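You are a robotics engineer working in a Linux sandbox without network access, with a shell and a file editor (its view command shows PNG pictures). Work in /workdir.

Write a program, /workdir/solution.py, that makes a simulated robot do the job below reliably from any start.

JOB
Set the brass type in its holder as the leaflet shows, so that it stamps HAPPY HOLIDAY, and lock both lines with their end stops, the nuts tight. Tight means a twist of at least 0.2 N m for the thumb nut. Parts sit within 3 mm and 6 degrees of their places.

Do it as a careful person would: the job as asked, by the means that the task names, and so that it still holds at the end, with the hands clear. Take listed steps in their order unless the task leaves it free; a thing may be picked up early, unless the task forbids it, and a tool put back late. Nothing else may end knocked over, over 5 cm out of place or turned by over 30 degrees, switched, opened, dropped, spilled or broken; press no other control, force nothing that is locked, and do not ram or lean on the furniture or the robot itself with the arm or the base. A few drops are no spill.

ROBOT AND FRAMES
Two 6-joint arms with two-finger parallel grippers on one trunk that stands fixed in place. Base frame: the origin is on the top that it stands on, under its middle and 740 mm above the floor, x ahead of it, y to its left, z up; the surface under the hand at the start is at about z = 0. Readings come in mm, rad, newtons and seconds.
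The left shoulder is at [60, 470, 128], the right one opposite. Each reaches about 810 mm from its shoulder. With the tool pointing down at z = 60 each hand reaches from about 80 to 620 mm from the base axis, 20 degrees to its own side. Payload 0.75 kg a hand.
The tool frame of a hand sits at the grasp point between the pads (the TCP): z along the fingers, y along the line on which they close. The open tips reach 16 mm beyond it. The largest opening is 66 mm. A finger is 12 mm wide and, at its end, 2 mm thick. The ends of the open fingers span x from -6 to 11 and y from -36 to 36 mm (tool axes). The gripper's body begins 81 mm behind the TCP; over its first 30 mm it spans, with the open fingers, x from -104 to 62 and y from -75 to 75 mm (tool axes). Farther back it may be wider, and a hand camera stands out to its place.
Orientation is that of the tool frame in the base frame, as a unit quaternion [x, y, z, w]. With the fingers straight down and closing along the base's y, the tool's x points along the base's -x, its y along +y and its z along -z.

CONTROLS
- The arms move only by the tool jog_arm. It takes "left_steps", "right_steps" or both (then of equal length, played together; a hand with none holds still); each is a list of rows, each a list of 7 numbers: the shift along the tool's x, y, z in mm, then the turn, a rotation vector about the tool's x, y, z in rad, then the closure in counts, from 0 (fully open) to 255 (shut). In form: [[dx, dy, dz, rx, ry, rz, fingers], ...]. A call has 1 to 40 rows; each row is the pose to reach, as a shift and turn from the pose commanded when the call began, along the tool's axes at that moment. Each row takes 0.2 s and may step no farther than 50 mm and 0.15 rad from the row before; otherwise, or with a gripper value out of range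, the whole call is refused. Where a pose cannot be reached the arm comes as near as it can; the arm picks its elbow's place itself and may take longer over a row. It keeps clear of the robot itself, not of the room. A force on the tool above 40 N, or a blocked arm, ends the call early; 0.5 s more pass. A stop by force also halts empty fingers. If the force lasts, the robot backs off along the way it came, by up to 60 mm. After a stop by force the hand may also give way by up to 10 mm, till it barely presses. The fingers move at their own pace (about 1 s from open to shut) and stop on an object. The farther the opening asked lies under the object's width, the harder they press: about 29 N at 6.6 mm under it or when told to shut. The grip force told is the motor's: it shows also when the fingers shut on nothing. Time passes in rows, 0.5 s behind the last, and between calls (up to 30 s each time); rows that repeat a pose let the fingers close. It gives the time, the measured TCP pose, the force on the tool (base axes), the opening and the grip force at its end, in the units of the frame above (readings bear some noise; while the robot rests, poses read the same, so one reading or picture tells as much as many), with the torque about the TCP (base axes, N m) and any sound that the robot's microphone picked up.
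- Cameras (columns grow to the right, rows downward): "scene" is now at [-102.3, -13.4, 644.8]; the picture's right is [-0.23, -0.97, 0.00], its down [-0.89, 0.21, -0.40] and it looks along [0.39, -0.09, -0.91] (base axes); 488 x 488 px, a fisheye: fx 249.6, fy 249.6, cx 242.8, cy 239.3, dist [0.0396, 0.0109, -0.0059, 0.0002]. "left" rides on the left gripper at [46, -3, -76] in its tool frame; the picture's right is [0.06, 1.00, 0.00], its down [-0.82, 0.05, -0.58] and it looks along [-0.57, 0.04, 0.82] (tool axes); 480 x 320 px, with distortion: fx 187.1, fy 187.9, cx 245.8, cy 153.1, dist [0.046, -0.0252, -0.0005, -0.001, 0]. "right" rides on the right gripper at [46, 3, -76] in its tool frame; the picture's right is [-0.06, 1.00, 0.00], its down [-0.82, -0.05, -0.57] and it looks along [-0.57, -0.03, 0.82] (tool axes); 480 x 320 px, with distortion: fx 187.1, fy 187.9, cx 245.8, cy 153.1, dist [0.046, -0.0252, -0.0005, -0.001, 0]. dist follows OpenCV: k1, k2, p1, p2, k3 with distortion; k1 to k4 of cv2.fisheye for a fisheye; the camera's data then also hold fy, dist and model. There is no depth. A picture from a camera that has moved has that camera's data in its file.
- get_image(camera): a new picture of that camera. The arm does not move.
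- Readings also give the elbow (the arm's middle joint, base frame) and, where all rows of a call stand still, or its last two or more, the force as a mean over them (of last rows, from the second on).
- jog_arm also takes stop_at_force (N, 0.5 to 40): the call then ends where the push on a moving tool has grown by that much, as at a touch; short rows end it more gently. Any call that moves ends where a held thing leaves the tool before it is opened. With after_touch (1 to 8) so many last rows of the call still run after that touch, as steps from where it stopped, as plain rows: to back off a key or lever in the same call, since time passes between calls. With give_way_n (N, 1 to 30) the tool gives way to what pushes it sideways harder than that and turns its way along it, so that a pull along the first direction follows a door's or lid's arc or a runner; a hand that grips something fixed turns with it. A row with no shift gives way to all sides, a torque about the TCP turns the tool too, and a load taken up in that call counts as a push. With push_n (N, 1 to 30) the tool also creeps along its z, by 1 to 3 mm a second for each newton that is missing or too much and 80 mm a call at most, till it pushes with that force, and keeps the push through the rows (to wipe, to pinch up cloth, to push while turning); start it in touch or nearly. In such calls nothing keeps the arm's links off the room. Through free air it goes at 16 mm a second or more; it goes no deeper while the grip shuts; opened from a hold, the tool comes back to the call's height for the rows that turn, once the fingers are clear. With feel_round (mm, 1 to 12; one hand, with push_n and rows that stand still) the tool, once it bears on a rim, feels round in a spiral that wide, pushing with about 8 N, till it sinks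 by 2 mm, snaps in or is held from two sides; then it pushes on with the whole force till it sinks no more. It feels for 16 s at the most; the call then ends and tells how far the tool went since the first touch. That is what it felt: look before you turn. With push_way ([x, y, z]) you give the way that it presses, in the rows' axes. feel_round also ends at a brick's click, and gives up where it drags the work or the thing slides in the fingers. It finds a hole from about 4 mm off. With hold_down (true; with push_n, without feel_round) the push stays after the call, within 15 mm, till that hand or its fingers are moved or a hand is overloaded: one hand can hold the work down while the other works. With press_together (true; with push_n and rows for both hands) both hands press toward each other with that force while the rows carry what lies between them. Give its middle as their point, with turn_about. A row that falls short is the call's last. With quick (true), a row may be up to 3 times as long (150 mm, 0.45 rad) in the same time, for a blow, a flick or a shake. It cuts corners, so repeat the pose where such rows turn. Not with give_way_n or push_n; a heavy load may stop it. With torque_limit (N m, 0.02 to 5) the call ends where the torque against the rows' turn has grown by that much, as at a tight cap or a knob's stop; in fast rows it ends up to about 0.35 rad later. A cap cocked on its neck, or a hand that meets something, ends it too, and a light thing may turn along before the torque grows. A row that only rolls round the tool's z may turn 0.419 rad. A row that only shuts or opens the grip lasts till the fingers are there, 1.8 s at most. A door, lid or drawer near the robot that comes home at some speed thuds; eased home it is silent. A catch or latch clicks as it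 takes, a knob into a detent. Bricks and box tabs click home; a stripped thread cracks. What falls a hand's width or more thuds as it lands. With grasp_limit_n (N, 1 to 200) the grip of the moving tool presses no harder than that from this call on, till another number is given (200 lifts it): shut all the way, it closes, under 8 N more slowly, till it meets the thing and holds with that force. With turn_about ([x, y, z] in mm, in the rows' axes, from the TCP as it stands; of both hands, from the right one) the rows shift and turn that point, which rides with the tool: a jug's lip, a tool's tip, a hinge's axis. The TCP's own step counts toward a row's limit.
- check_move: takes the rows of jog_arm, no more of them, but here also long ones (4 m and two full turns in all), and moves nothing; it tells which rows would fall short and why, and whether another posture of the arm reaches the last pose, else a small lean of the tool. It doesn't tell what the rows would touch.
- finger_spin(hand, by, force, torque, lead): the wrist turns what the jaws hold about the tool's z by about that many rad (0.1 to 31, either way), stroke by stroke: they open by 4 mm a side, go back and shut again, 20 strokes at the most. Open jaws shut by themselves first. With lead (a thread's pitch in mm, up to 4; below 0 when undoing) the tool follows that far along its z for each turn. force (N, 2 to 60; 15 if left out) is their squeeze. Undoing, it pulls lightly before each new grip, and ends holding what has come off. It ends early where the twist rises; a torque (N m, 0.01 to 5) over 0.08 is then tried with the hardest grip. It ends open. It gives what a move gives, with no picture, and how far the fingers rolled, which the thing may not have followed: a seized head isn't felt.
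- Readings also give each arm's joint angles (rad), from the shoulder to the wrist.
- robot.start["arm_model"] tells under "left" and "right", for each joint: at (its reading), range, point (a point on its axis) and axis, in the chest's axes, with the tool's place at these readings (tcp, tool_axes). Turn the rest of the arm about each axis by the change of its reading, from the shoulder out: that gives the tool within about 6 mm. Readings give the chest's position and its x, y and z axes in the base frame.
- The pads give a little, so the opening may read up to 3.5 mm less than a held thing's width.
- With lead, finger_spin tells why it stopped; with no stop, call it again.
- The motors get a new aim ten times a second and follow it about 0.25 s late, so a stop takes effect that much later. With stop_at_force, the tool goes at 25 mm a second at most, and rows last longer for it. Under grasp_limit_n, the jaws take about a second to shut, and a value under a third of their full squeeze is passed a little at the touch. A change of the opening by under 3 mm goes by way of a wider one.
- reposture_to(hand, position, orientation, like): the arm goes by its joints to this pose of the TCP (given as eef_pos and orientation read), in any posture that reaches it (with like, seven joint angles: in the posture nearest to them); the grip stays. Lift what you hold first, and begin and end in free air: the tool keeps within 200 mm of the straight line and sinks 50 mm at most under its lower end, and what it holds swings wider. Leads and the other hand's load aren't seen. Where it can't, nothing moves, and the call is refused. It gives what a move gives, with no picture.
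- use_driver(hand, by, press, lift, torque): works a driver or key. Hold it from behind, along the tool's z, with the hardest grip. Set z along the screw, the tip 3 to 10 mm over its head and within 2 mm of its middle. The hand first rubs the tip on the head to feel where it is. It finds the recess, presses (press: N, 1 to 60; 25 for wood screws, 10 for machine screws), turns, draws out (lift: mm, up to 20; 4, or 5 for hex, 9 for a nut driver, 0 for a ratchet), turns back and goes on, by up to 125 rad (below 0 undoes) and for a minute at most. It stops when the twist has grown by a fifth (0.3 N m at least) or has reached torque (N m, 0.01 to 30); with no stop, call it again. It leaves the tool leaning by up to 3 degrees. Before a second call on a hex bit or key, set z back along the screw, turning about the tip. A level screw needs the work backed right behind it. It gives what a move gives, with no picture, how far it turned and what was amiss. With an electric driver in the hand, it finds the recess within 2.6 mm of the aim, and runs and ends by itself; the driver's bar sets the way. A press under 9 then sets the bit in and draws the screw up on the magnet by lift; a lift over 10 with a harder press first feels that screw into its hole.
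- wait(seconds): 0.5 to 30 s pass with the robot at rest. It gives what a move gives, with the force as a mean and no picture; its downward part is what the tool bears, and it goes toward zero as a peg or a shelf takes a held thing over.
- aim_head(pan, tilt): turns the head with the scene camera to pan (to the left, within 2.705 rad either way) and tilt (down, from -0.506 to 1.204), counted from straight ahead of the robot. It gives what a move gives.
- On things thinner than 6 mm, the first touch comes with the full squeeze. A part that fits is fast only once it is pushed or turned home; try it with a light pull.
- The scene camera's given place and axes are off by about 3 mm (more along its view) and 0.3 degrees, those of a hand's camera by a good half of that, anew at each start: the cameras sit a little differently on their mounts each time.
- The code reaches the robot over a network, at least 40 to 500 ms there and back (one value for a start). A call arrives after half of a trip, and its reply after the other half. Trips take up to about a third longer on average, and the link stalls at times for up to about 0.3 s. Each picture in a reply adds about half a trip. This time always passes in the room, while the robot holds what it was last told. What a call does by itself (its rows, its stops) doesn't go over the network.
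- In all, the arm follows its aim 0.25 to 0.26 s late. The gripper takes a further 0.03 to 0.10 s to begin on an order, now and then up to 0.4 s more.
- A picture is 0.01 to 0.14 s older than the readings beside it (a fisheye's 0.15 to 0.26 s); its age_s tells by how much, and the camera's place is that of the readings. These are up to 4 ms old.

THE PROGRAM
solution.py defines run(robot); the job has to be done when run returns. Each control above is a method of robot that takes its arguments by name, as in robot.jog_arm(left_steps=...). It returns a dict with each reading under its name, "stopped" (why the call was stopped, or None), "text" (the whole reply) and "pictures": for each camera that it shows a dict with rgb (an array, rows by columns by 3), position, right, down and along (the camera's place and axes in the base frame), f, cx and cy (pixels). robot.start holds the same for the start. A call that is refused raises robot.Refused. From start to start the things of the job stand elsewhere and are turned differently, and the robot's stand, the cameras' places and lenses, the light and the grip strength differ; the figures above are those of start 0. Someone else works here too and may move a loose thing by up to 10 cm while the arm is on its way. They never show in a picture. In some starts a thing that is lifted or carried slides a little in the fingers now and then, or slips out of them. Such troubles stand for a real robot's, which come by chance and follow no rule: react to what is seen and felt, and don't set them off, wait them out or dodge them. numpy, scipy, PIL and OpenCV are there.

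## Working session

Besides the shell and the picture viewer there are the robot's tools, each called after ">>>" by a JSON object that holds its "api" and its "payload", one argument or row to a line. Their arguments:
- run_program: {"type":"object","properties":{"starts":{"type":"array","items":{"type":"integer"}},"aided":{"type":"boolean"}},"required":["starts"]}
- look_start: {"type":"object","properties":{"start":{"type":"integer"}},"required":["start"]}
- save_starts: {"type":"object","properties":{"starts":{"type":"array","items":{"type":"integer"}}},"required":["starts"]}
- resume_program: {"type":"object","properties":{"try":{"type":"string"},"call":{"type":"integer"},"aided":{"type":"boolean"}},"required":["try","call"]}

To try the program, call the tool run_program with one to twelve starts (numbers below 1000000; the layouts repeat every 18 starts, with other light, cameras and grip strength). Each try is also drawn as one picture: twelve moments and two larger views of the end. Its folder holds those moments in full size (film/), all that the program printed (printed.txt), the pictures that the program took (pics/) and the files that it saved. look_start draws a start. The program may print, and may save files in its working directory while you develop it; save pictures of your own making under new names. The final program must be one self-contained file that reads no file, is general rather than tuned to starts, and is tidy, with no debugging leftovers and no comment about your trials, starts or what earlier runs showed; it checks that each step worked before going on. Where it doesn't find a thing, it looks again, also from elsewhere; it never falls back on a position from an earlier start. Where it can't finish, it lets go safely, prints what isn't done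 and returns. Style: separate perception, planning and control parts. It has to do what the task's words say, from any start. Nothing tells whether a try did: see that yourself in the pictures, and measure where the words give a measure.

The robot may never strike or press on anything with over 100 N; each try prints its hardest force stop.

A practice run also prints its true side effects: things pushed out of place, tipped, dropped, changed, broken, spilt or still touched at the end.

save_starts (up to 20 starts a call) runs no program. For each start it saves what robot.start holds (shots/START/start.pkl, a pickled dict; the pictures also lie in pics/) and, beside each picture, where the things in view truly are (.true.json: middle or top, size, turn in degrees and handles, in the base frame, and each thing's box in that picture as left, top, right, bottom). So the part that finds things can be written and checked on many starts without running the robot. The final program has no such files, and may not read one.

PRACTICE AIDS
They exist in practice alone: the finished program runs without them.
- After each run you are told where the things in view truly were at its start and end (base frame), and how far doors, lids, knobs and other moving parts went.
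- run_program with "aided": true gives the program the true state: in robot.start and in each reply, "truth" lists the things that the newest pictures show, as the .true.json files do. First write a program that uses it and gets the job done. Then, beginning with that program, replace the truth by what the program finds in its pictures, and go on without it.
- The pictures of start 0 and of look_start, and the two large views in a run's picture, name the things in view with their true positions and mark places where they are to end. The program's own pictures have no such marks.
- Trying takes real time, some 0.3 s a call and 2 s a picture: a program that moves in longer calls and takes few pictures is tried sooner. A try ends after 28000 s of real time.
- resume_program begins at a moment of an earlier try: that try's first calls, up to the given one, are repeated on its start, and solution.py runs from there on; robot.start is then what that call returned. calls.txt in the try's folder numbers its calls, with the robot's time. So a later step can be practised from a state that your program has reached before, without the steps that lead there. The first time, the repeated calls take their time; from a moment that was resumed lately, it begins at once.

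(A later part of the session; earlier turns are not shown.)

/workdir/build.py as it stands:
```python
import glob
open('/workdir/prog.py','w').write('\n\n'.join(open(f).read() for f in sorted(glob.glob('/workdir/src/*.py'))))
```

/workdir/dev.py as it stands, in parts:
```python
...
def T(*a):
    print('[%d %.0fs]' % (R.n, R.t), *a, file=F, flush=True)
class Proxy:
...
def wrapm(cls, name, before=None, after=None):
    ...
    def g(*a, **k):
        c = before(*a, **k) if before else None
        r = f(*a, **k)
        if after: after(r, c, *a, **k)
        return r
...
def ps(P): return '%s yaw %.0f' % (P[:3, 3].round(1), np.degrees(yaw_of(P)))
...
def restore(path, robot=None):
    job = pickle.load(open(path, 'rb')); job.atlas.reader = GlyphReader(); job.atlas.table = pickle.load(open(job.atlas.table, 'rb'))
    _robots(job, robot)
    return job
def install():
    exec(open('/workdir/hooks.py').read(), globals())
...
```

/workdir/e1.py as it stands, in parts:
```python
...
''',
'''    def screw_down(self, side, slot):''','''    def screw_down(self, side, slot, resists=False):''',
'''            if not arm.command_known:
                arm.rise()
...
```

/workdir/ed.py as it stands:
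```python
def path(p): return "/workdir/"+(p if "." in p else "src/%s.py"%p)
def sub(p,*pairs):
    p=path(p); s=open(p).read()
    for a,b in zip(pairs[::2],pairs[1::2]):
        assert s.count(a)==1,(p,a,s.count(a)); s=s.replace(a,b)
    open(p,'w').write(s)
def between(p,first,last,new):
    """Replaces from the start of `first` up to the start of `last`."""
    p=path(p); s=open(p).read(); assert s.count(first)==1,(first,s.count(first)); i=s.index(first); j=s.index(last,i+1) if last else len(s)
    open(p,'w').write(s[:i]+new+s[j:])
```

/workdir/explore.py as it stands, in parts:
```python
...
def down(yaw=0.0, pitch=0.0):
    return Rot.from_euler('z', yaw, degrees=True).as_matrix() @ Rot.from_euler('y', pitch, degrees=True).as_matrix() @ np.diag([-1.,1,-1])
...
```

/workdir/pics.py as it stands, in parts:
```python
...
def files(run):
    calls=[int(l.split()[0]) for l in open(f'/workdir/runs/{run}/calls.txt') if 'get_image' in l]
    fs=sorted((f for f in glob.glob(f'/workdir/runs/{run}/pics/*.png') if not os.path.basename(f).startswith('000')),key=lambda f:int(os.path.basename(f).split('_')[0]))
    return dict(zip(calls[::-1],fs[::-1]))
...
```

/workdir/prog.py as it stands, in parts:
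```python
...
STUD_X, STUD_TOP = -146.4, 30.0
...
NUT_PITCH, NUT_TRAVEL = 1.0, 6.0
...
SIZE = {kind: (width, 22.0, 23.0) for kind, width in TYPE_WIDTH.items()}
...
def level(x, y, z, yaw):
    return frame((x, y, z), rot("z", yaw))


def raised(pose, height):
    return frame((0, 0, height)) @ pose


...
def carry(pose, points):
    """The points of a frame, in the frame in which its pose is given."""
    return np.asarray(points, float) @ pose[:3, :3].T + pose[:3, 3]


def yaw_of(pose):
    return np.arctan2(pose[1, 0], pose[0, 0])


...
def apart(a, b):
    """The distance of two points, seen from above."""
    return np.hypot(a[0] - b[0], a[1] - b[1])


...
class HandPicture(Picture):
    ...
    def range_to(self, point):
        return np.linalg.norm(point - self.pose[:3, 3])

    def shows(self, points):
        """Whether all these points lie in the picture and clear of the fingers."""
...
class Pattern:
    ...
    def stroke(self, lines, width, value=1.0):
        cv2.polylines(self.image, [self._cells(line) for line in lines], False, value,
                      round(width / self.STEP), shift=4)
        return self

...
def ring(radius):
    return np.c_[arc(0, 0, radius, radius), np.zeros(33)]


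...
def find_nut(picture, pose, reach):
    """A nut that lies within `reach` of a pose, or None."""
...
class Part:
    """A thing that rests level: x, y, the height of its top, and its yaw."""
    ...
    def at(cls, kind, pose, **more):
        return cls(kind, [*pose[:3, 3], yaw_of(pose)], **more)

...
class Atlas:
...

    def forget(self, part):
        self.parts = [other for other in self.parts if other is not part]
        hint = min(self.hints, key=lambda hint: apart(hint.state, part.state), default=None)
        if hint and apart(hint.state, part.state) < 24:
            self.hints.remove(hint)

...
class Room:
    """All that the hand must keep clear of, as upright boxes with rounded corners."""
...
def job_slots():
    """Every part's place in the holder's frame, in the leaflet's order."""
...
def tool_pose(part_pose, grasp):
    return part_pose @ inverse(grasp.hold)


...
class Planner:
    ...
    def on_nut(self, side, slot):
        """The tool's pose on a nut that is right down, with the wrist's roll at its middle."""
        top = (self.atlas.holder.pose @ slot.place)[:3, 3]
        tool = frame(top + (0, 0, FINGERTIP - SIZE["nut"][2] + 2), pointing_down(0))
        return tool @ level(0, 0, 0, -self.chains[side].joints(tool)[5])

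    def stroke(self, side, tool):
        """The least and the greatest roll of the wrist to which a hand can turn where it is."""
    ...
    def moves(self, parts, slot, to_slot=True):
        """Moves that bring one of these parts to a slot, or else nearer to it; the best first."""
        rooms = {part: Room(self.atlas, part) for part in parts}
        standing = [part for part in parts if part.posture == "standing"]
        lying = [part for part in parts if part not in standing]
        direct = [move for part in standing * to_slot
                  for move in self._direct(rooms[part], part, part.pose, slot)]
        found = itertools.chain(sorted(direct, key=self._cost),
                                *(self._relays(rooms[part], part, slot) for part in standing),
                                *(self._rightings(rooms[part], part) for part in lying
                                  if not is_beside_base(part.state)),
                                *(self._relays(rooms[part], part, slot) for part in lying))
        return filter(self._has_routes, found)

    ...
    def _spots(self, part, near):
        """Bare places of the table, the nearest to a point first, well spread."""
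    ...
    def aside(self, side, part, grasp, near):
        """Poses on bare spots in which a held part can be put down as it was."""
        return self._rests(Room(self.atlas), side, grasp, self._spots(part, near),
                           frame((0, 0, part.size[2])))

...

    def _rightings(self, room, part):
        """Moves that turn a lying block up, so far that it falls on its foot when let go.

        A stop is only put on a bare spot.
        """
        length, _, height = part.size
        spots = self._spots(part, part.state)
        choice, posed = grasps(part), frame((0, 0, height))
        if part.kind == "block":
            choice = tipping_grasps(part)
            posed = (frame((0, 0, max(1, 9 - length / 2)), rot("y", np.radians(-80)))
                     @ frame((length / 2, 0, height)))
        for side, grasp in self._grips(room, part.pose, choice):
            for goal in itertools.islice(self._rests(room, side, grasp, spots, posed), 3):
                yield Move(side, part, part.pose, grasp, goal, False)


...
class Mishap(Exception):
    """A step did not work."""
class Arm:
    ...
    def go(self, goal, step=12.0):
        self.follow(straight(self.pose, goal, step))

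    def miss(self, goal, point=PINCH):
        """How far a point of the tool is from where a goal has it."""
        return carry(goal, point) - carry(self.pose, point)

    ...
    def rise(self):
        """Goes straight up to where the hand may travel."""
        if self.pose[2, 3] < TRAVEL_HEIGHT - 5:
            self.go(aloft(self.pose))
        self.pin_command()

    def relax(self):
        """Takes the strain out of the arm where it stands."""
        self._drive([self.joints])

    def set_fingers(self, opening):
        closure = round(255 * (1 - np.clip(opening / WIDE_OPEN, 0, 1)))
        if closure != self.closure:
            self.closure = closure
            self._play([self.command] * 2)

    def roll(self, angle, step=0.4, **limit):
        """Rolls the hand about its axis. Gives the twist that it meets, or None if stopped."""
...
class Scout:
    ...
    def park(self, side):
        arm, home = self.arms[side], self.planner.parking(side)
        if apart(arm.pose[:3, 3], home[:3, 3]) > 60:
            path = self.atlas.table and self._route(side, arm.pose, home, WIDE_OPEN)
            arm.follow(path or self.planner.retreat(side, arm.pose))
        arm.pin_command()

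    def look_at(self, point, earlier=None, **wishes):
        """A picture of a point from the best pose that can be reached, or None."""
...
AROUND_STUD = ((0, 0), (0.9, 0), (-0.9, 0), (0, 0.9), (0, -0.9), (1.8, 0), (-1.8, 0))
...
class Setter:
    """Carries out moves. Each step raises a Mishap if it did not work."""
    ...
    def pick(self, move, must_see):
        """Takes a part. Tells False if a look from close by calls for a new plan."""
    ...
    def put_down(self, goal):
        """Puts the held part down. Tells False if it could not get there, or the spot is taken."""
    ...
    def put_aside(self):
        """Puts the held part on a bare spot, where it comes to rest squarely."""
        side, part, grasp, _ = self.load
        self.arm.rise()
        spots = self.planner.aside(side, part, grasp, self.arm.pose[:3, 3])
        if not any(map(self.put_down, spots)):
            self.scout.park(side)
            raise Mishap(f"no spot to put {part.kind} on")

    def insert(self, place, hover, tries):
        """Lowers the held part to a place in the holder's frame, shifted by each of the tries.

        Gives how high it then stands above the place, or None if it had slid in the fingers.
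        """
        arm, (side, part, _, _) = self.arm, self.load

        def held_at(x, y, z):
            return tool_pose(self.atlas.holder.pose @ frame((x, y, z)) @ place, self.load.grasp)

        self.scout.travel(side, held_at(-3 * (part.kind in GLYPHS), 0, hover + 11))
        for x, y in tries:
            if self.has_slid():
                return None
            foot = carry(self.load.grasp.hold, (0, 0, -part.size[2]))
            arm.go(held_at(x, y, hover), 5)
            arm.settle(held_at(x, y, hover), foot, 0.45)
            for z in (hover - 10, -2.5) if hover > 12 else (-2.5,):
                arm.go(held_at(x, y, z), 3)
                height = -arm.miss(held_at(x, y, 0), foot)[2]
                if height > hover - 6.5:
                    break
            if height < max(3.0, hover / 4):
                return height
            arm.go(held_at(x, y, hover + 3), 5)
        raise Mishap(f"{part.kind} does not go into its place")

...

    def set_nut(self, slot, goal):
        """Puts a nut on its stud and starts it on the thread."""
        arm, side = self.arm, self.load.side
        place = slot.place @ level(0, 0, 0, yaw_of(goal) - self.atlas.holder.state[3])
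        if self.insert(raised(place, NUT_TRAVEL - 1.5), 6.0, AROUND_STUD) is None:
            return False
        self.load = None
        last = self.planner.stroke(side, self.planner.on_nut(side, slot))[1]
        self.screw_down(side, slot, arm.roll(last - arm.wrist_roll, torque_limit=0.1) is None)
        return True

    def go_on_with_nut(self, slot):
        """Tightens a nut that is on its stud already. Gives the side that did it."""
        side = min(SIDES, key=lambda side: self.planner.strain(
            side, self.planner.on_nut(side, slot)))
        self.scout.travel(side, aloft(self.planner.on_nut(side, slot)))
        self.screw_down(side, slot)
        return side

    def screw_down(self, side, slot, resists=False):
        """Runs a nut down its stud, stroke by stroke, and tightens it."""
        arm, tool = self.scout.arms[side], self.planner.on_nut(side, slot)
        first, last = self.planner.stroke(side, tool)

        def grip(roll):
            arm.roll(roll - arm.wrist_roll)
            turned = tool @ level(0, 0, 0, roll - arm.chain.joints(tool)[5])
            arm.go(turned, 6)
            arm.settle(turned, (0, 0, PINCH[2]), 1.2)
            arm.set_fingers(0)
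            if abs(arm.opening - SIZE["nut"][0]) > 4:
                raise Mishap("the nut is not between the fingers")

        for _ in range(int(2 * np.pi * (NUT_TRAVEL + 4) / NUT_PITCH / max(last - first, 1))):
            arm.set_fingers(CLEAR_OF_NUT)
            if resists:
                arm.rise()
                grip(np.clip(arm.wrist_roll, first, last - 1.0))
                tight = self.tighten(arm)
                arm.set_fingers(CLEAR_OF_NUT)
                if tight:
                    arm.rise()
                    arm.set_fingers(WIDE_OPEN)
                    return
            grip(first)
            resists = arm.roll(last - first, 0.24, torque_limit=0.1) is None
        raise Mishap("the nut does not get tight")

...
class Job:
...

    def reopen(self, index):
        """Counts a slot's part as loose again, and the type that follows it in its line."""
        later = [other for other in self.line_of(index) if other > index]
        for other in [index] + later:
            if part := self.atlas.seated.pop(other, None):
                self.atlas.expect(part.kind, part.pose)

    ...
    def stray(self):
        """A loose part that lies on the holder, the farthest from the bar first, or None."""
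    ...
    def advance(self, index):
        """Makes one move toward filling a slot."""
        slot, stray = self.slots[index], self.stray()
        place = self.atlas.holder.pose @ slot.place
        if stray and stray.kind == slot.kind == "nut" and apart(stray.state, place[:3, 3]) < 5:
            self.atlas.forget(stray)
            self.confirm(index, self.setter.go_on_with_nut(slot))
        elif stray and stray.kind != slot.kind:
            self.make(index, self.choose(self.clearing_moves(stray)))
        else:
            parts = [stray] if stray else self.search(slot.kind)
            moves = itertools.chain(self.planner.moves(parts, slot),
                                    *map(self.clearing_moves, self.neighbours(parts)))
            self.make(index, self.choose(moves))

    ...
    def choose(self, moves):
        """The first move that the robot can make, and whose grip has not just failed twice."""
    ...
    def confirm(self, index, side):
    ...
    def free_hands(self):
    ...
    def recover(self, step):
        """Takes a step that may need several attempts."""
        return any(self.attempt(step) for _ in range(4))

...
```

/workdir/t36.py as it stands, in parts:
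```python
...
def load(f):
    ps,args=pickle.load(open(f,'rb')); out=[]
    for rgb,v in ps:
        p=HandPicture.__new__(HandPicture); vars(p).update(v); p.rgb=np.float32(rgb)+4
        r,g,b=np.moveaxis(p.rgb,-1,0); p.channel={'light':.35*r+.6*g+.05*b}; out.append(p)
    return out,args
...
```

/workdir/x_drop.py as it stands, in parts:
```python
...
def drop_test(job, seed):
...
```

View /workdir/v/a.png

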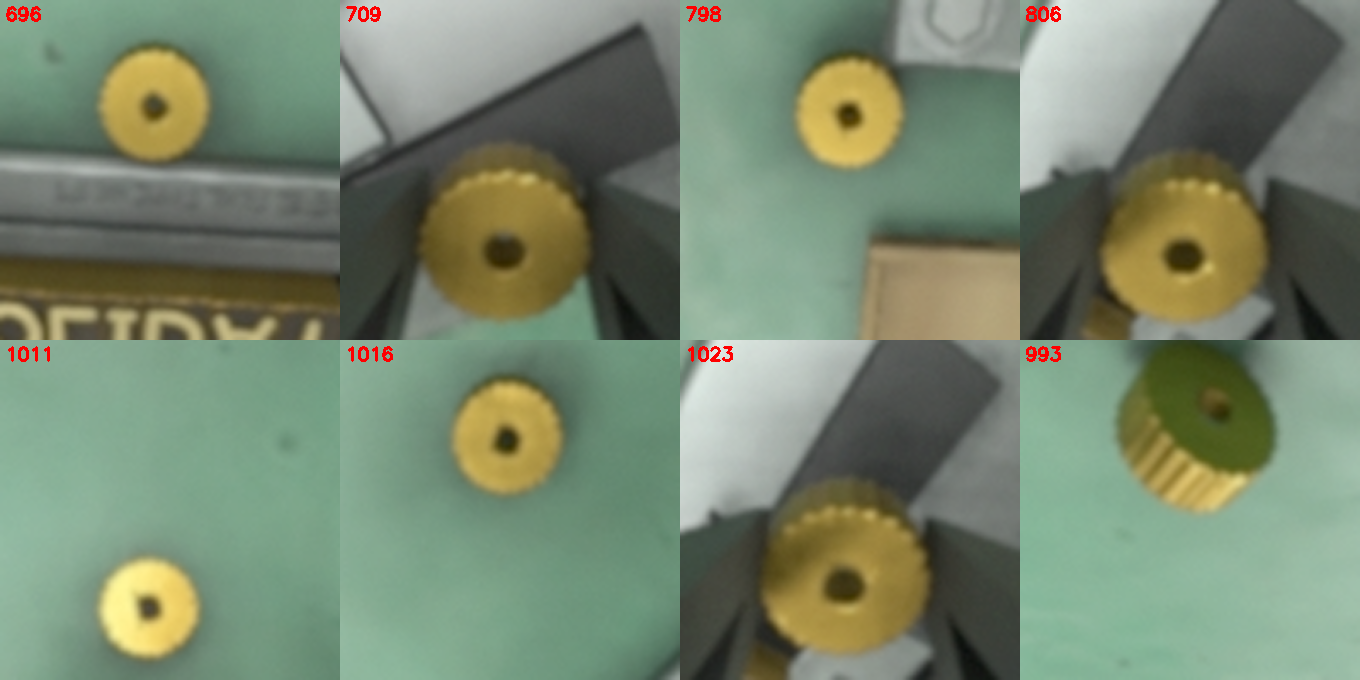

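```bash
cd /workdir; cp -r src src_bak5; sed -n 280,304p src/5_plan.py; cat > e9.py <<'E'
from ed import *
sub('7_job',
'''        """Puts the held part on a bare spot, where it comes to rest squarely."""
        side, part, grasp, _ = self.load
        self.arm.rise()
        spots = self.planner.aside(side, part, grasp, self.arm.pose[:3, 3])
        if not any(map(self.put_down, spots)):
            self.scout.park(side)
            raise Mishap(f"no spot to put {part.kind} on")

    def insert(self, place, hover, tries):
''','''        """Puts the held part on a bare spot, where it comes to rest squarely. Gives that pose."""
        side, part, grasp, _ = self.load
        self.arm.rise()
        for pose in self.planner.aside(side, part, grasp, self.arm.pose[:3, 3]):
            if self.put_down(pose):
                return pose
        self.scout.park(side)
        raise Mishap(f"no spot to put {part.kind} on")

    def tip_nut(self, pose, size, yaws=(0,)):
        """Tips a nut by a quarter turn, so that its x comes to point up. Gives its new pose."""
        for yaw in yaws:
            nut = Part.at("block", pose @ level(0, 0, 0, yaw), size=size, posture="lying")
            self.atlas.add(nut)
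            moves = itertools.islice(self.planner.rightings(nut), 6)
            if move := next(filter(self.scout.can_make, moves), None):
                break
        if not (move and self.pick(move, must_see=False) and self.put_down(move.goal)):
            raise Mishap("the nut could not be turned over")
        x, y, _ = carry(move.goal, (0, 0, -size[2] / 2))
        return level(x, y, size[0], np.arctan2(-move.goal[1, 2], -move.goal[0, 2]))

    def turn_nut_over(self):
        on_its_rim = self.tip_nut(self.put_aside(), SIZE["nut"], np.arange(4) * np.pi / 2)
        self.tip_nut(on_its_rim, SIZE["nut"][::-1])

    def insert(self, place, hover, tries, is_home=lambda height: True):
''',
'''            if height < max(3.0, hover / 4):
''','''            if height < max(3.0, hover / 4) and is_home(height):
''')
between('7_job','    def set_nut(self, slot, goal):','    def go_on_with_nut',
'''    def set_nut(self, slot, goal):
        """Puts a nut on its stud and screws it down. One that slides right down is upside down."""
        arm, side = self.arm, self.load.side
        place = slot.place @ level(0, 0, 0, yaw_of(goal) - self.atlas.holder.state[3])
        last = self.planner.stroke(side, self.planner.on_nut(side, slot))[1]

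        def takes_thread(height):
            arm.roll(last - arm.wrist_roll)
            if arm.is_held_down():
                return True
            if height < 0:
                self.turn_nut_over()
                raise Mishap("the nut was upside down")
            return False

        if self.insert(raised(place, NUT_TRAVEL - 1.5), 6.0, AROUND_STUD, takes_thread) is None:
            return False
        self.load = None
        self.screw_down(side, slot)
        return True

''')
sub('7_job','''    def screw_down(self, side, slot, resists=False):
''','''    def screw_down(self, side, slot):
''',
'''        for _ in range(int(2 * np.pi * (NUT_TRAVEL + 4) / NUT_PITCH / max(last - first, 1))):
''','''        resists = False
        for _ in range(int(2 * np.pi * (NUT_TRAVEL + 4) / NUT_PITCH / max(last - first, 1))):
''',
'''        slot, stray = self.slots[index], self.stray()
        place = self.atlas.holder.pose @ slot.place
        if stray and stray.kind == slot.kind == "nut" and apart(stray.state, place[:3, 3]) < 5:
            self.atlas.forget(stray)
            self.confirm(index, self.setter.go_on_with_nut(slot))
''','''        slot, stray = self.slots[index], self.stray()
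        if not stray and slot.kind == "nut" and self.tries[index] > 1 and self.has_nut(slot):
            self.confirm(index, self.setter.go_on_with_nut(slot))
''',
'''    def reopen(self, index):
''','''    def has_nut(self, slot):
        """Whether there is a nut on a slot's stud, at any height."""
        pose = raised(self.atlas.holder.pose @ slot.place, NUT_TRAVEL / 2)
        picture = self.scout.look_at(pose[:3, 3])
        return bool(picture and find_nut(picture, pose, 3))

    def reopen(self, index):
''')
sub('6_arm','''    def set_fingers(self, opening):
''','''    def is_held_down(self):
        """Tries with a light pull whether what the hand grips is fast."""
        pulled = raised(self.pose, 6)
        self.go(pulled, 3)
        is_short = self.miss(pulled)[2] > 3
        self.relax()
        return is_short

    def set_fingers(self, opening):
''')
sub('4_atlas','''    def forget(self, part):
''','''    def add(self, part, keep=()):
        """Enters a part, instead of any that was thought to be in its place."""
        self.parts = [other for other in self.parts
                      if other in keep or apart(other.state, part.state) > 16] + [part]

    def forget(self, part):
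''',
'''                self.parts = [other for other in self.parts
                              if other in seen or apart(other.state, part.state) > 16] + [part]
''','''                self.add(part, keep=seen)
''')
sub('5_plan','''                                *(self._rightings(rooms[part], part) for part in lying
''','''                                *(self.rightings(part) for part in lying
''','''    def _rightings(self, room, part):
''','''    def rightings(self, part):
''','''        spots = self._spots(part, part.state)
''','''        room, spots = Room(self.atlas, part), self._spots(part, part.state)
''')
E
python3 e9.py; python3 build.py; cat t24.py | head -30
cat > t48.py <<'E'
import glob,re,pics,numpy as np,pickle,dev
from prog import *
# find_nut on studs in the last pictures of whole runs
for r in ['021_start42','021_start33','021_start47','019_start18','019_start31','019_start25','021_start49']:
    ck=sorted(glob.glob(f'runs/{r}/ck_*.pkl'),key=lambda f:int(f.split('_')[-1][:-4]))[-1]
    job=dev.restore(ck); fs=pics.files(r); out=[]
    for c in sorted(fs):
        if c<600 or 'scene' in fs[c]: continue
        try: p=pics.load(r,c)
        except Exception: continue
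        for k in (16,17):
            pose=raised(job.atlas.holder.pose@job.slots[k].place,3)
            if p.opening>60 and p.range_to(pose[:3,3])<160 and p.shows(carry(pose,ring(16))):
                m=find_nut(p,pose,3); out.append((c,k,round(m.score,2) if m else None))
    print(r,' '.join('%d/%d:%s'%o for o in out))
E
python3 t48.py
```

```text
                  for move in self._direct(rooms[part], part, part.pose, slot)]
        found = itertools.chain(sorted(direct, key=self._cost),
                                *(self._relays(rooms[part], part, slot) for part in standing),
                                *(self._rightings(rooms[part], part) for part in lying
                                  if not is_beside_base(part.state)),
                                *(self._relays(rooms[part], part, slot) for part in lying))
        return filter(self._has_routes, found)

    def _has_routes(self, move):
        start, goal = (aloft(tool_pose(pose, move.grasp)) for pose in (move.start, move.goal))
        legs = ((self.parking(move.side), start, WIDE_OPEN), (start, goal, move.grasp.width))
        return all(any(self.routes(move.side, *leg, margins=(0,))) for leg in legs)

    def _cost(self, move):
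        return move.grasp.cost + sum(self.strain(move.side, tool_pose(pose, move.grasp))
                                     for pose in (move.start, move.goal))

    def _direct(self, room, part, pose, slot, most=np.inf):
        """Moves from a pose into the slot."""
        goal = self.atlas.holder.pose @ slot.place
        choice = [grasp for grasp in grasps(part)
                  if grasp.cost < most and self._suits_slot(part.kind, grasp)]
        goal_turns = np.arange(0, 2 * np.pi, np.pi / 3) if part.kind == "nut" else (0,)
        for start_turn in (0, np.pi) if part.kind in SAME_WHEN_TURNED else (0,):
            start = pose @ level(0, 0, 0, start_turn)
# offline smoke test of the planner with a saved survey
import pickle,time,glob
from prog import *
import pics
np.set_printoptions(suppress=True,linewidth=170,precision=2)
run='010_start3'
st=pickle.load(open(f'runs/{run}/start.pkl','rb'))
A=Atlas({s:Chain(st,s) for s in SIDES}); P=Planner(A)
for c,f in sorted(pics.files(run).items()):
    if c>81: break
    p=pics.load(run,c)
    if 'scene' in f: A.take_table(TableView(p)); print(A.holder.state,len(A.hints),A.table.trays[0])
    else: A.absorb(p)
print(''.join(sorted(p.kind[0] for p in A.parts)),[(h.kind,h.state) for h in A.unexplained()])
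for i,slot in enumerate(job_slots()):
    t=time.time(); m=next(P.moves([p for p in A.parts if p.kind==slot.kind],slot),None)
    print(slot.kind,m and (m.side,m.final,m.grasp.way.tilt,m.grasp.gap),'%.1fs'%(time.time()-t))
    if slot.kind=='nut': print(P.stroke(m.side,P.on_nut(m.side,slot)))
    if m: A.forget(m.part); A.seated[i]=Part.at(slot.kind,A.holder.pose@slot.place)
for h,w in ((10,22),(22,10),(18,22)):
    b=Part('I',[250,-20,h,1.],(23.,w,h),'lying'); A.parts.append(b); m=next(P.moves([b],job_slots()[0]),None); print(m and (m.side,m.grasp.way.tilt,m.goal)); A.parts.remove(b)
print(len(P.hiding_places()))
021_start42 610/17:None 640/16:None 691/17:None 793/16:0.99 834/16:0.97 834/17:None 836/16:0.95 836/17:None 839/16:0.95 839/17:None 842/16:0.96 842/17:None 848/17:None 853/16:0.93 853/17:None 855/17:None 857/16:0.9 857/17:None 867/16:0.97 867/17:None 869/16:0.95 869/17:None 872/16:0.95 872/17:None 875/16:0.97 875/17:None 881/16:0.91 881/17:None 887/17:None 893/16:0.93 893/17:None 895/16:0.96 895/17:None 1107/16:0.99 1107/17:0.96 1114/17:None 1124/17:0.93 1373/16:0.99 1373/17:0.96
021_start33 614/16:None 799/17:None 807/16:None 845/16:None 881/17:None 898/17:None 924/17:None 1006/16:0.98 1130/17:0.98 1141/16:None 1154/17:0.98
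021_start47 642/17:None 668/16:None 692/17:None 825/16:0.99 935/17:0.98 944/16:0.99 944/17:None
019_start18 603/17:None 609/17:None 623/17:None 672/17:None 685/17:None 775/16:0.97 917/17:0.96 930/16:0.97 936/17:0.98
019_start31 727/16:0.99 1180/16:0.98 1304/16:0.99 1304/17:None
019_start25 658/16:None 658/17:None 668/16:None 668/17:None 674/16:None 680/16:None 680/17:None 710/16:None 738/17:None 818/16:0.98 818/17:None 845/17:None 848/16:0.99 848/17:None 956/16:0.98 956/17:0.97 962/16:0.98
021_start49 725/16:0.98 725/17:None 752/17:None 847/16:0.98 847/17:0.98 856/16:0.99
```

```bash
cd /workdir; cat > e9.py <<'E'
from ed import *
sub('7_job','''        pose = raised(self.atlas.holder.pose @ slot.place, NUT_TRAVEL / 2)
        picture = self.scout.look_at(pose[:3, 3])
        return bool(picture and find_nut(picture, pose, 3))
''','''        pose, views = raised(self.atlas.holder.pose @ slot.place, NUT_TRAVEL / 2), []
        pictures = (self.scout.look_at(pose[:3, 3], views) for _ in range(2))
        return any(picture and find_nut(picture, pose, 3) for picture in pictures)
''')
E
python3 e9.py; python3 build.py
cat >> x_drop.py <<'E'
def nut_test(job, mode, first=(0,0)):
    job.slots=job_slots()[14:]; job.tries=[0]*4
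    if mode=='off':
        f=Setter.insert
        def ins(s,place,hover,tries,*a):
            return f(s,place,hover,((first,)+tries) if a else tries,*a)
        Setter.insert=ins
    if mode=='flip':
        for p in [p for p in job.atlas.parts if p.kind=='nut'][:first[0]]:
            try:
                m=job.choose(job.planner.moves([p],job.slots[2]))
                if m and job.setter.pick(m,must_see=True): T('DROP flip'); job.setter.turn_nut_over()
            except Mishap: job.free_hands()
        job.recover(job.start_afresh)
    if mode=='break':
        f=Setter.screw_down; n=[0]
        def sd(s,side,slot):
            n[0]+=1
            if n[0]==1: raise Mishap('test')
            return f(s,side,slot)
        Setter.screw_down=sd
E
cat >> hooks.py <<'E'
wrapm(Arm, 'is_held_down', after=lambda r, c, a: T('  inserted pull', r))
wrapm(Job, 'has_nut', after=lambda r, c, *a: T('  inserted has_nut', r))
wrapm(Setter, 'tip_nut', after=lambda r, c, *a: T('  ASIDE tipped', ps(r)))
E
cat > plan.json <<'E'
{"0": "drop_test(job,0)", "3": "drop_test(job,3)", "4": "drop_test(job,4)", "7": "drop_test(job,7)", "9": "drop_test(job,9)",
 "1": "nut_test(job,'off',(0,2.8))", "2": "nut_test(job,'off',(2.8,0))", "5": "nut_test(job,'off',(0,-2.2))", "12": "nut_test(job,'break')",
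 "14": "nut_test(job,'flip',(2,))", "15": "nut_test(job,'flip',(1,))", "16": "nut_test(job,'flip',(2,))"}
E
cat > t49.py <<'E'
# offline: planning of the nut flip
import glob,dev,numpy as np
from prog import *
np.set_printoptions(suppress=True,precision=1)
for r in ['021_start42','021_start33','019_start18','019_start25']:
    ck=sorted(glob.glob(f'runs/{r}/ck_*.pkl'),key=lambda f:int(f.split('_')[-1][:-4]))[2]
    job=dev.restore(ck); A,P=job.atlas,job.planner
    class S(Setter):
        def pick(s,m,must_see): s.m=m; A.forget(m.part); return True
        def put_down(s,g): print(r,s.m.side,s.m.grasp.way[:2],s.m.start[:3,3],g[:3,3],tool_pose(s.m.start,s.m.grasp)[2,3].round(1),tool_pose(g,s.m.grasp)[2,3].round(1)); return True
        def put_aside(s): return level(*P._spots(Part('nut',[0,0,12,0]),carry(A.holder.pose,(STUD_X,0,0)))[0],12,.3)
    job.scout.can_make=lambda m: True
    S(job.scout).turn_nut_over()
E
python3 t49.py; python3 -c "import dev,io; dev.F=io.StringIO(); import os; os.chdir('runs/021_start42'); dev.install(); print('ok')"; awk 'length>100' prog.py; cat solution.py
```

```text
021_start42 left (180, -42) [440. 180.  12.] [444.8 188.3  15.9] 19.9 23.3
021_start42 left (0, 36) [441.8 183.2  26. ] [415.4 180.   13.4] 18.7 21.1
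021_start33 left (180, -42) [160.  60.  12.] [169.6  60.   15.9] 19.9 23.3
ok
import sys
sys.path.insert(0, '/workdir')
from dev import run
Traceback (most recent call last):
  File "/workdir/t49.py", line 13, in <module>
    S(job.scout).turn_nut_over()
    ~~~~~~~~~~~~~~~~~~~~~~~~~~^^
  File "/workdir/prog.py", line 1963, in turn_nut_over
    self.tip_nut(on_its_rim, SIZE["nut"][::-1])
    ~~~~~~~~~~~~^^^^^^^^^^^^^^^^^^^^^^^^^^^^^^^
  File "/workdir/prog.py", line 1957, in tip_nut
    raise Mishap("the nut could not be turned over")
prog.Mishap: the nut could not be turned over
```

```bash
cd /workdir; cat > e9.py <<'E'
from ed import *
between('7_job','    def tip_nut(self','    def insert(self','''    def turn_nut_over(self, slot):
        """Puts the held nut down and tips it twice the same way, first onto its rim."""
        pose, sizes = self.put_aside(), [SIZE["nut"], SIZE["nut"][::-1]]
        for _ in range(4):
            nut = Part.at("block", pose, size=sizes[0], posture="lying")
            self.atlas.add(nut)
            moves = itertools.islice(self.planner.moves([nut], slot), 20)
            move = next(filter(self.scout.can_make, moves), None)
            if not (move and self.pick(move, must_see=False) and self.put_down(move.goal)):
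                return
            pose = move.goal
            if pose[2, 2] < 0.5:
                x, y, _ = carry(pose, (0, 0, -sizes.pop(0)[2] / 2))
                pose = level(x, y, nut.size[0], np.arctan2(-pose[1, 2], -pose[0, 2]))
            if not sizes:
                return

''')
sub('7_job','self.turn_nut_over()','self.turn_nut_over(slot)')
sub('5_plan','''*(self.rightings(part) for part in lying
''','''*(self._rightings(rooms[part], part) for part in lying
''','''    def rightings(self, part):
''','''    def _rightings(self, room, part):
''','''        room, spots = Room(self.atlas, part), self._spots(part, part.state)
''','''        spots = self._spots(part, part.state)
''')
sub('t49.py','turn_nut_over()','turn_nut_over(job.slots[16])')
sub('x_drop.py','turn_nut_over()','turn_nut_over(job.slots[2])')
E
python3 e9.py; python3 build.py; python3 t49.py; awk 'length>100' prog.py
```

```text
021_start42 left (90, 0) [440. 180.  12.] [440. 180.  12.] 18.0 18.0
021_start42 left (180, -42) [440. 180.  12.] [444.8 188.3  15.9] 19.9 23.3
021_start42 left (0, 36) [441.8 183.2  26. ] [415.4 180.   13.4] 18.7 21.1
021_start33 left (180, -42) [160.  60.  12.] [169.6  60.   15.9] 19.9 23.3
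021_start33 left (0, 0) [163.7  60.   26. ] [380. 120.  26.] 29.5 29.5
021_start33 right (180, -42) [380. 120.  26.] [380.  -44.6  13.4] 21.1 18.6
019_start18 left (0, 36) [120. 180.  12.] [111.7 184.8  15.9] 17.5 25.8
019_start18 left (0, 36) [116.8 181.8  26. ] [ 98.7 192.3  13.4] 18.7 21.1
019_start25 left (180, -42) [260. 200.  12.] [264.8 191.7  15.9] 19.9 23.3
019_start25 left (90, 0) [261.8 196.8  26. ] [260. 200.  26.] 29.5 29.5
019_start25 left (0, 36) [260. 200.  26.] [235.4 200.   13.4] 18.7 21.1
```

```bash
cd /workdir; sed -i '/tip_nut/d' hooks.py
```

```text
(no output)
```

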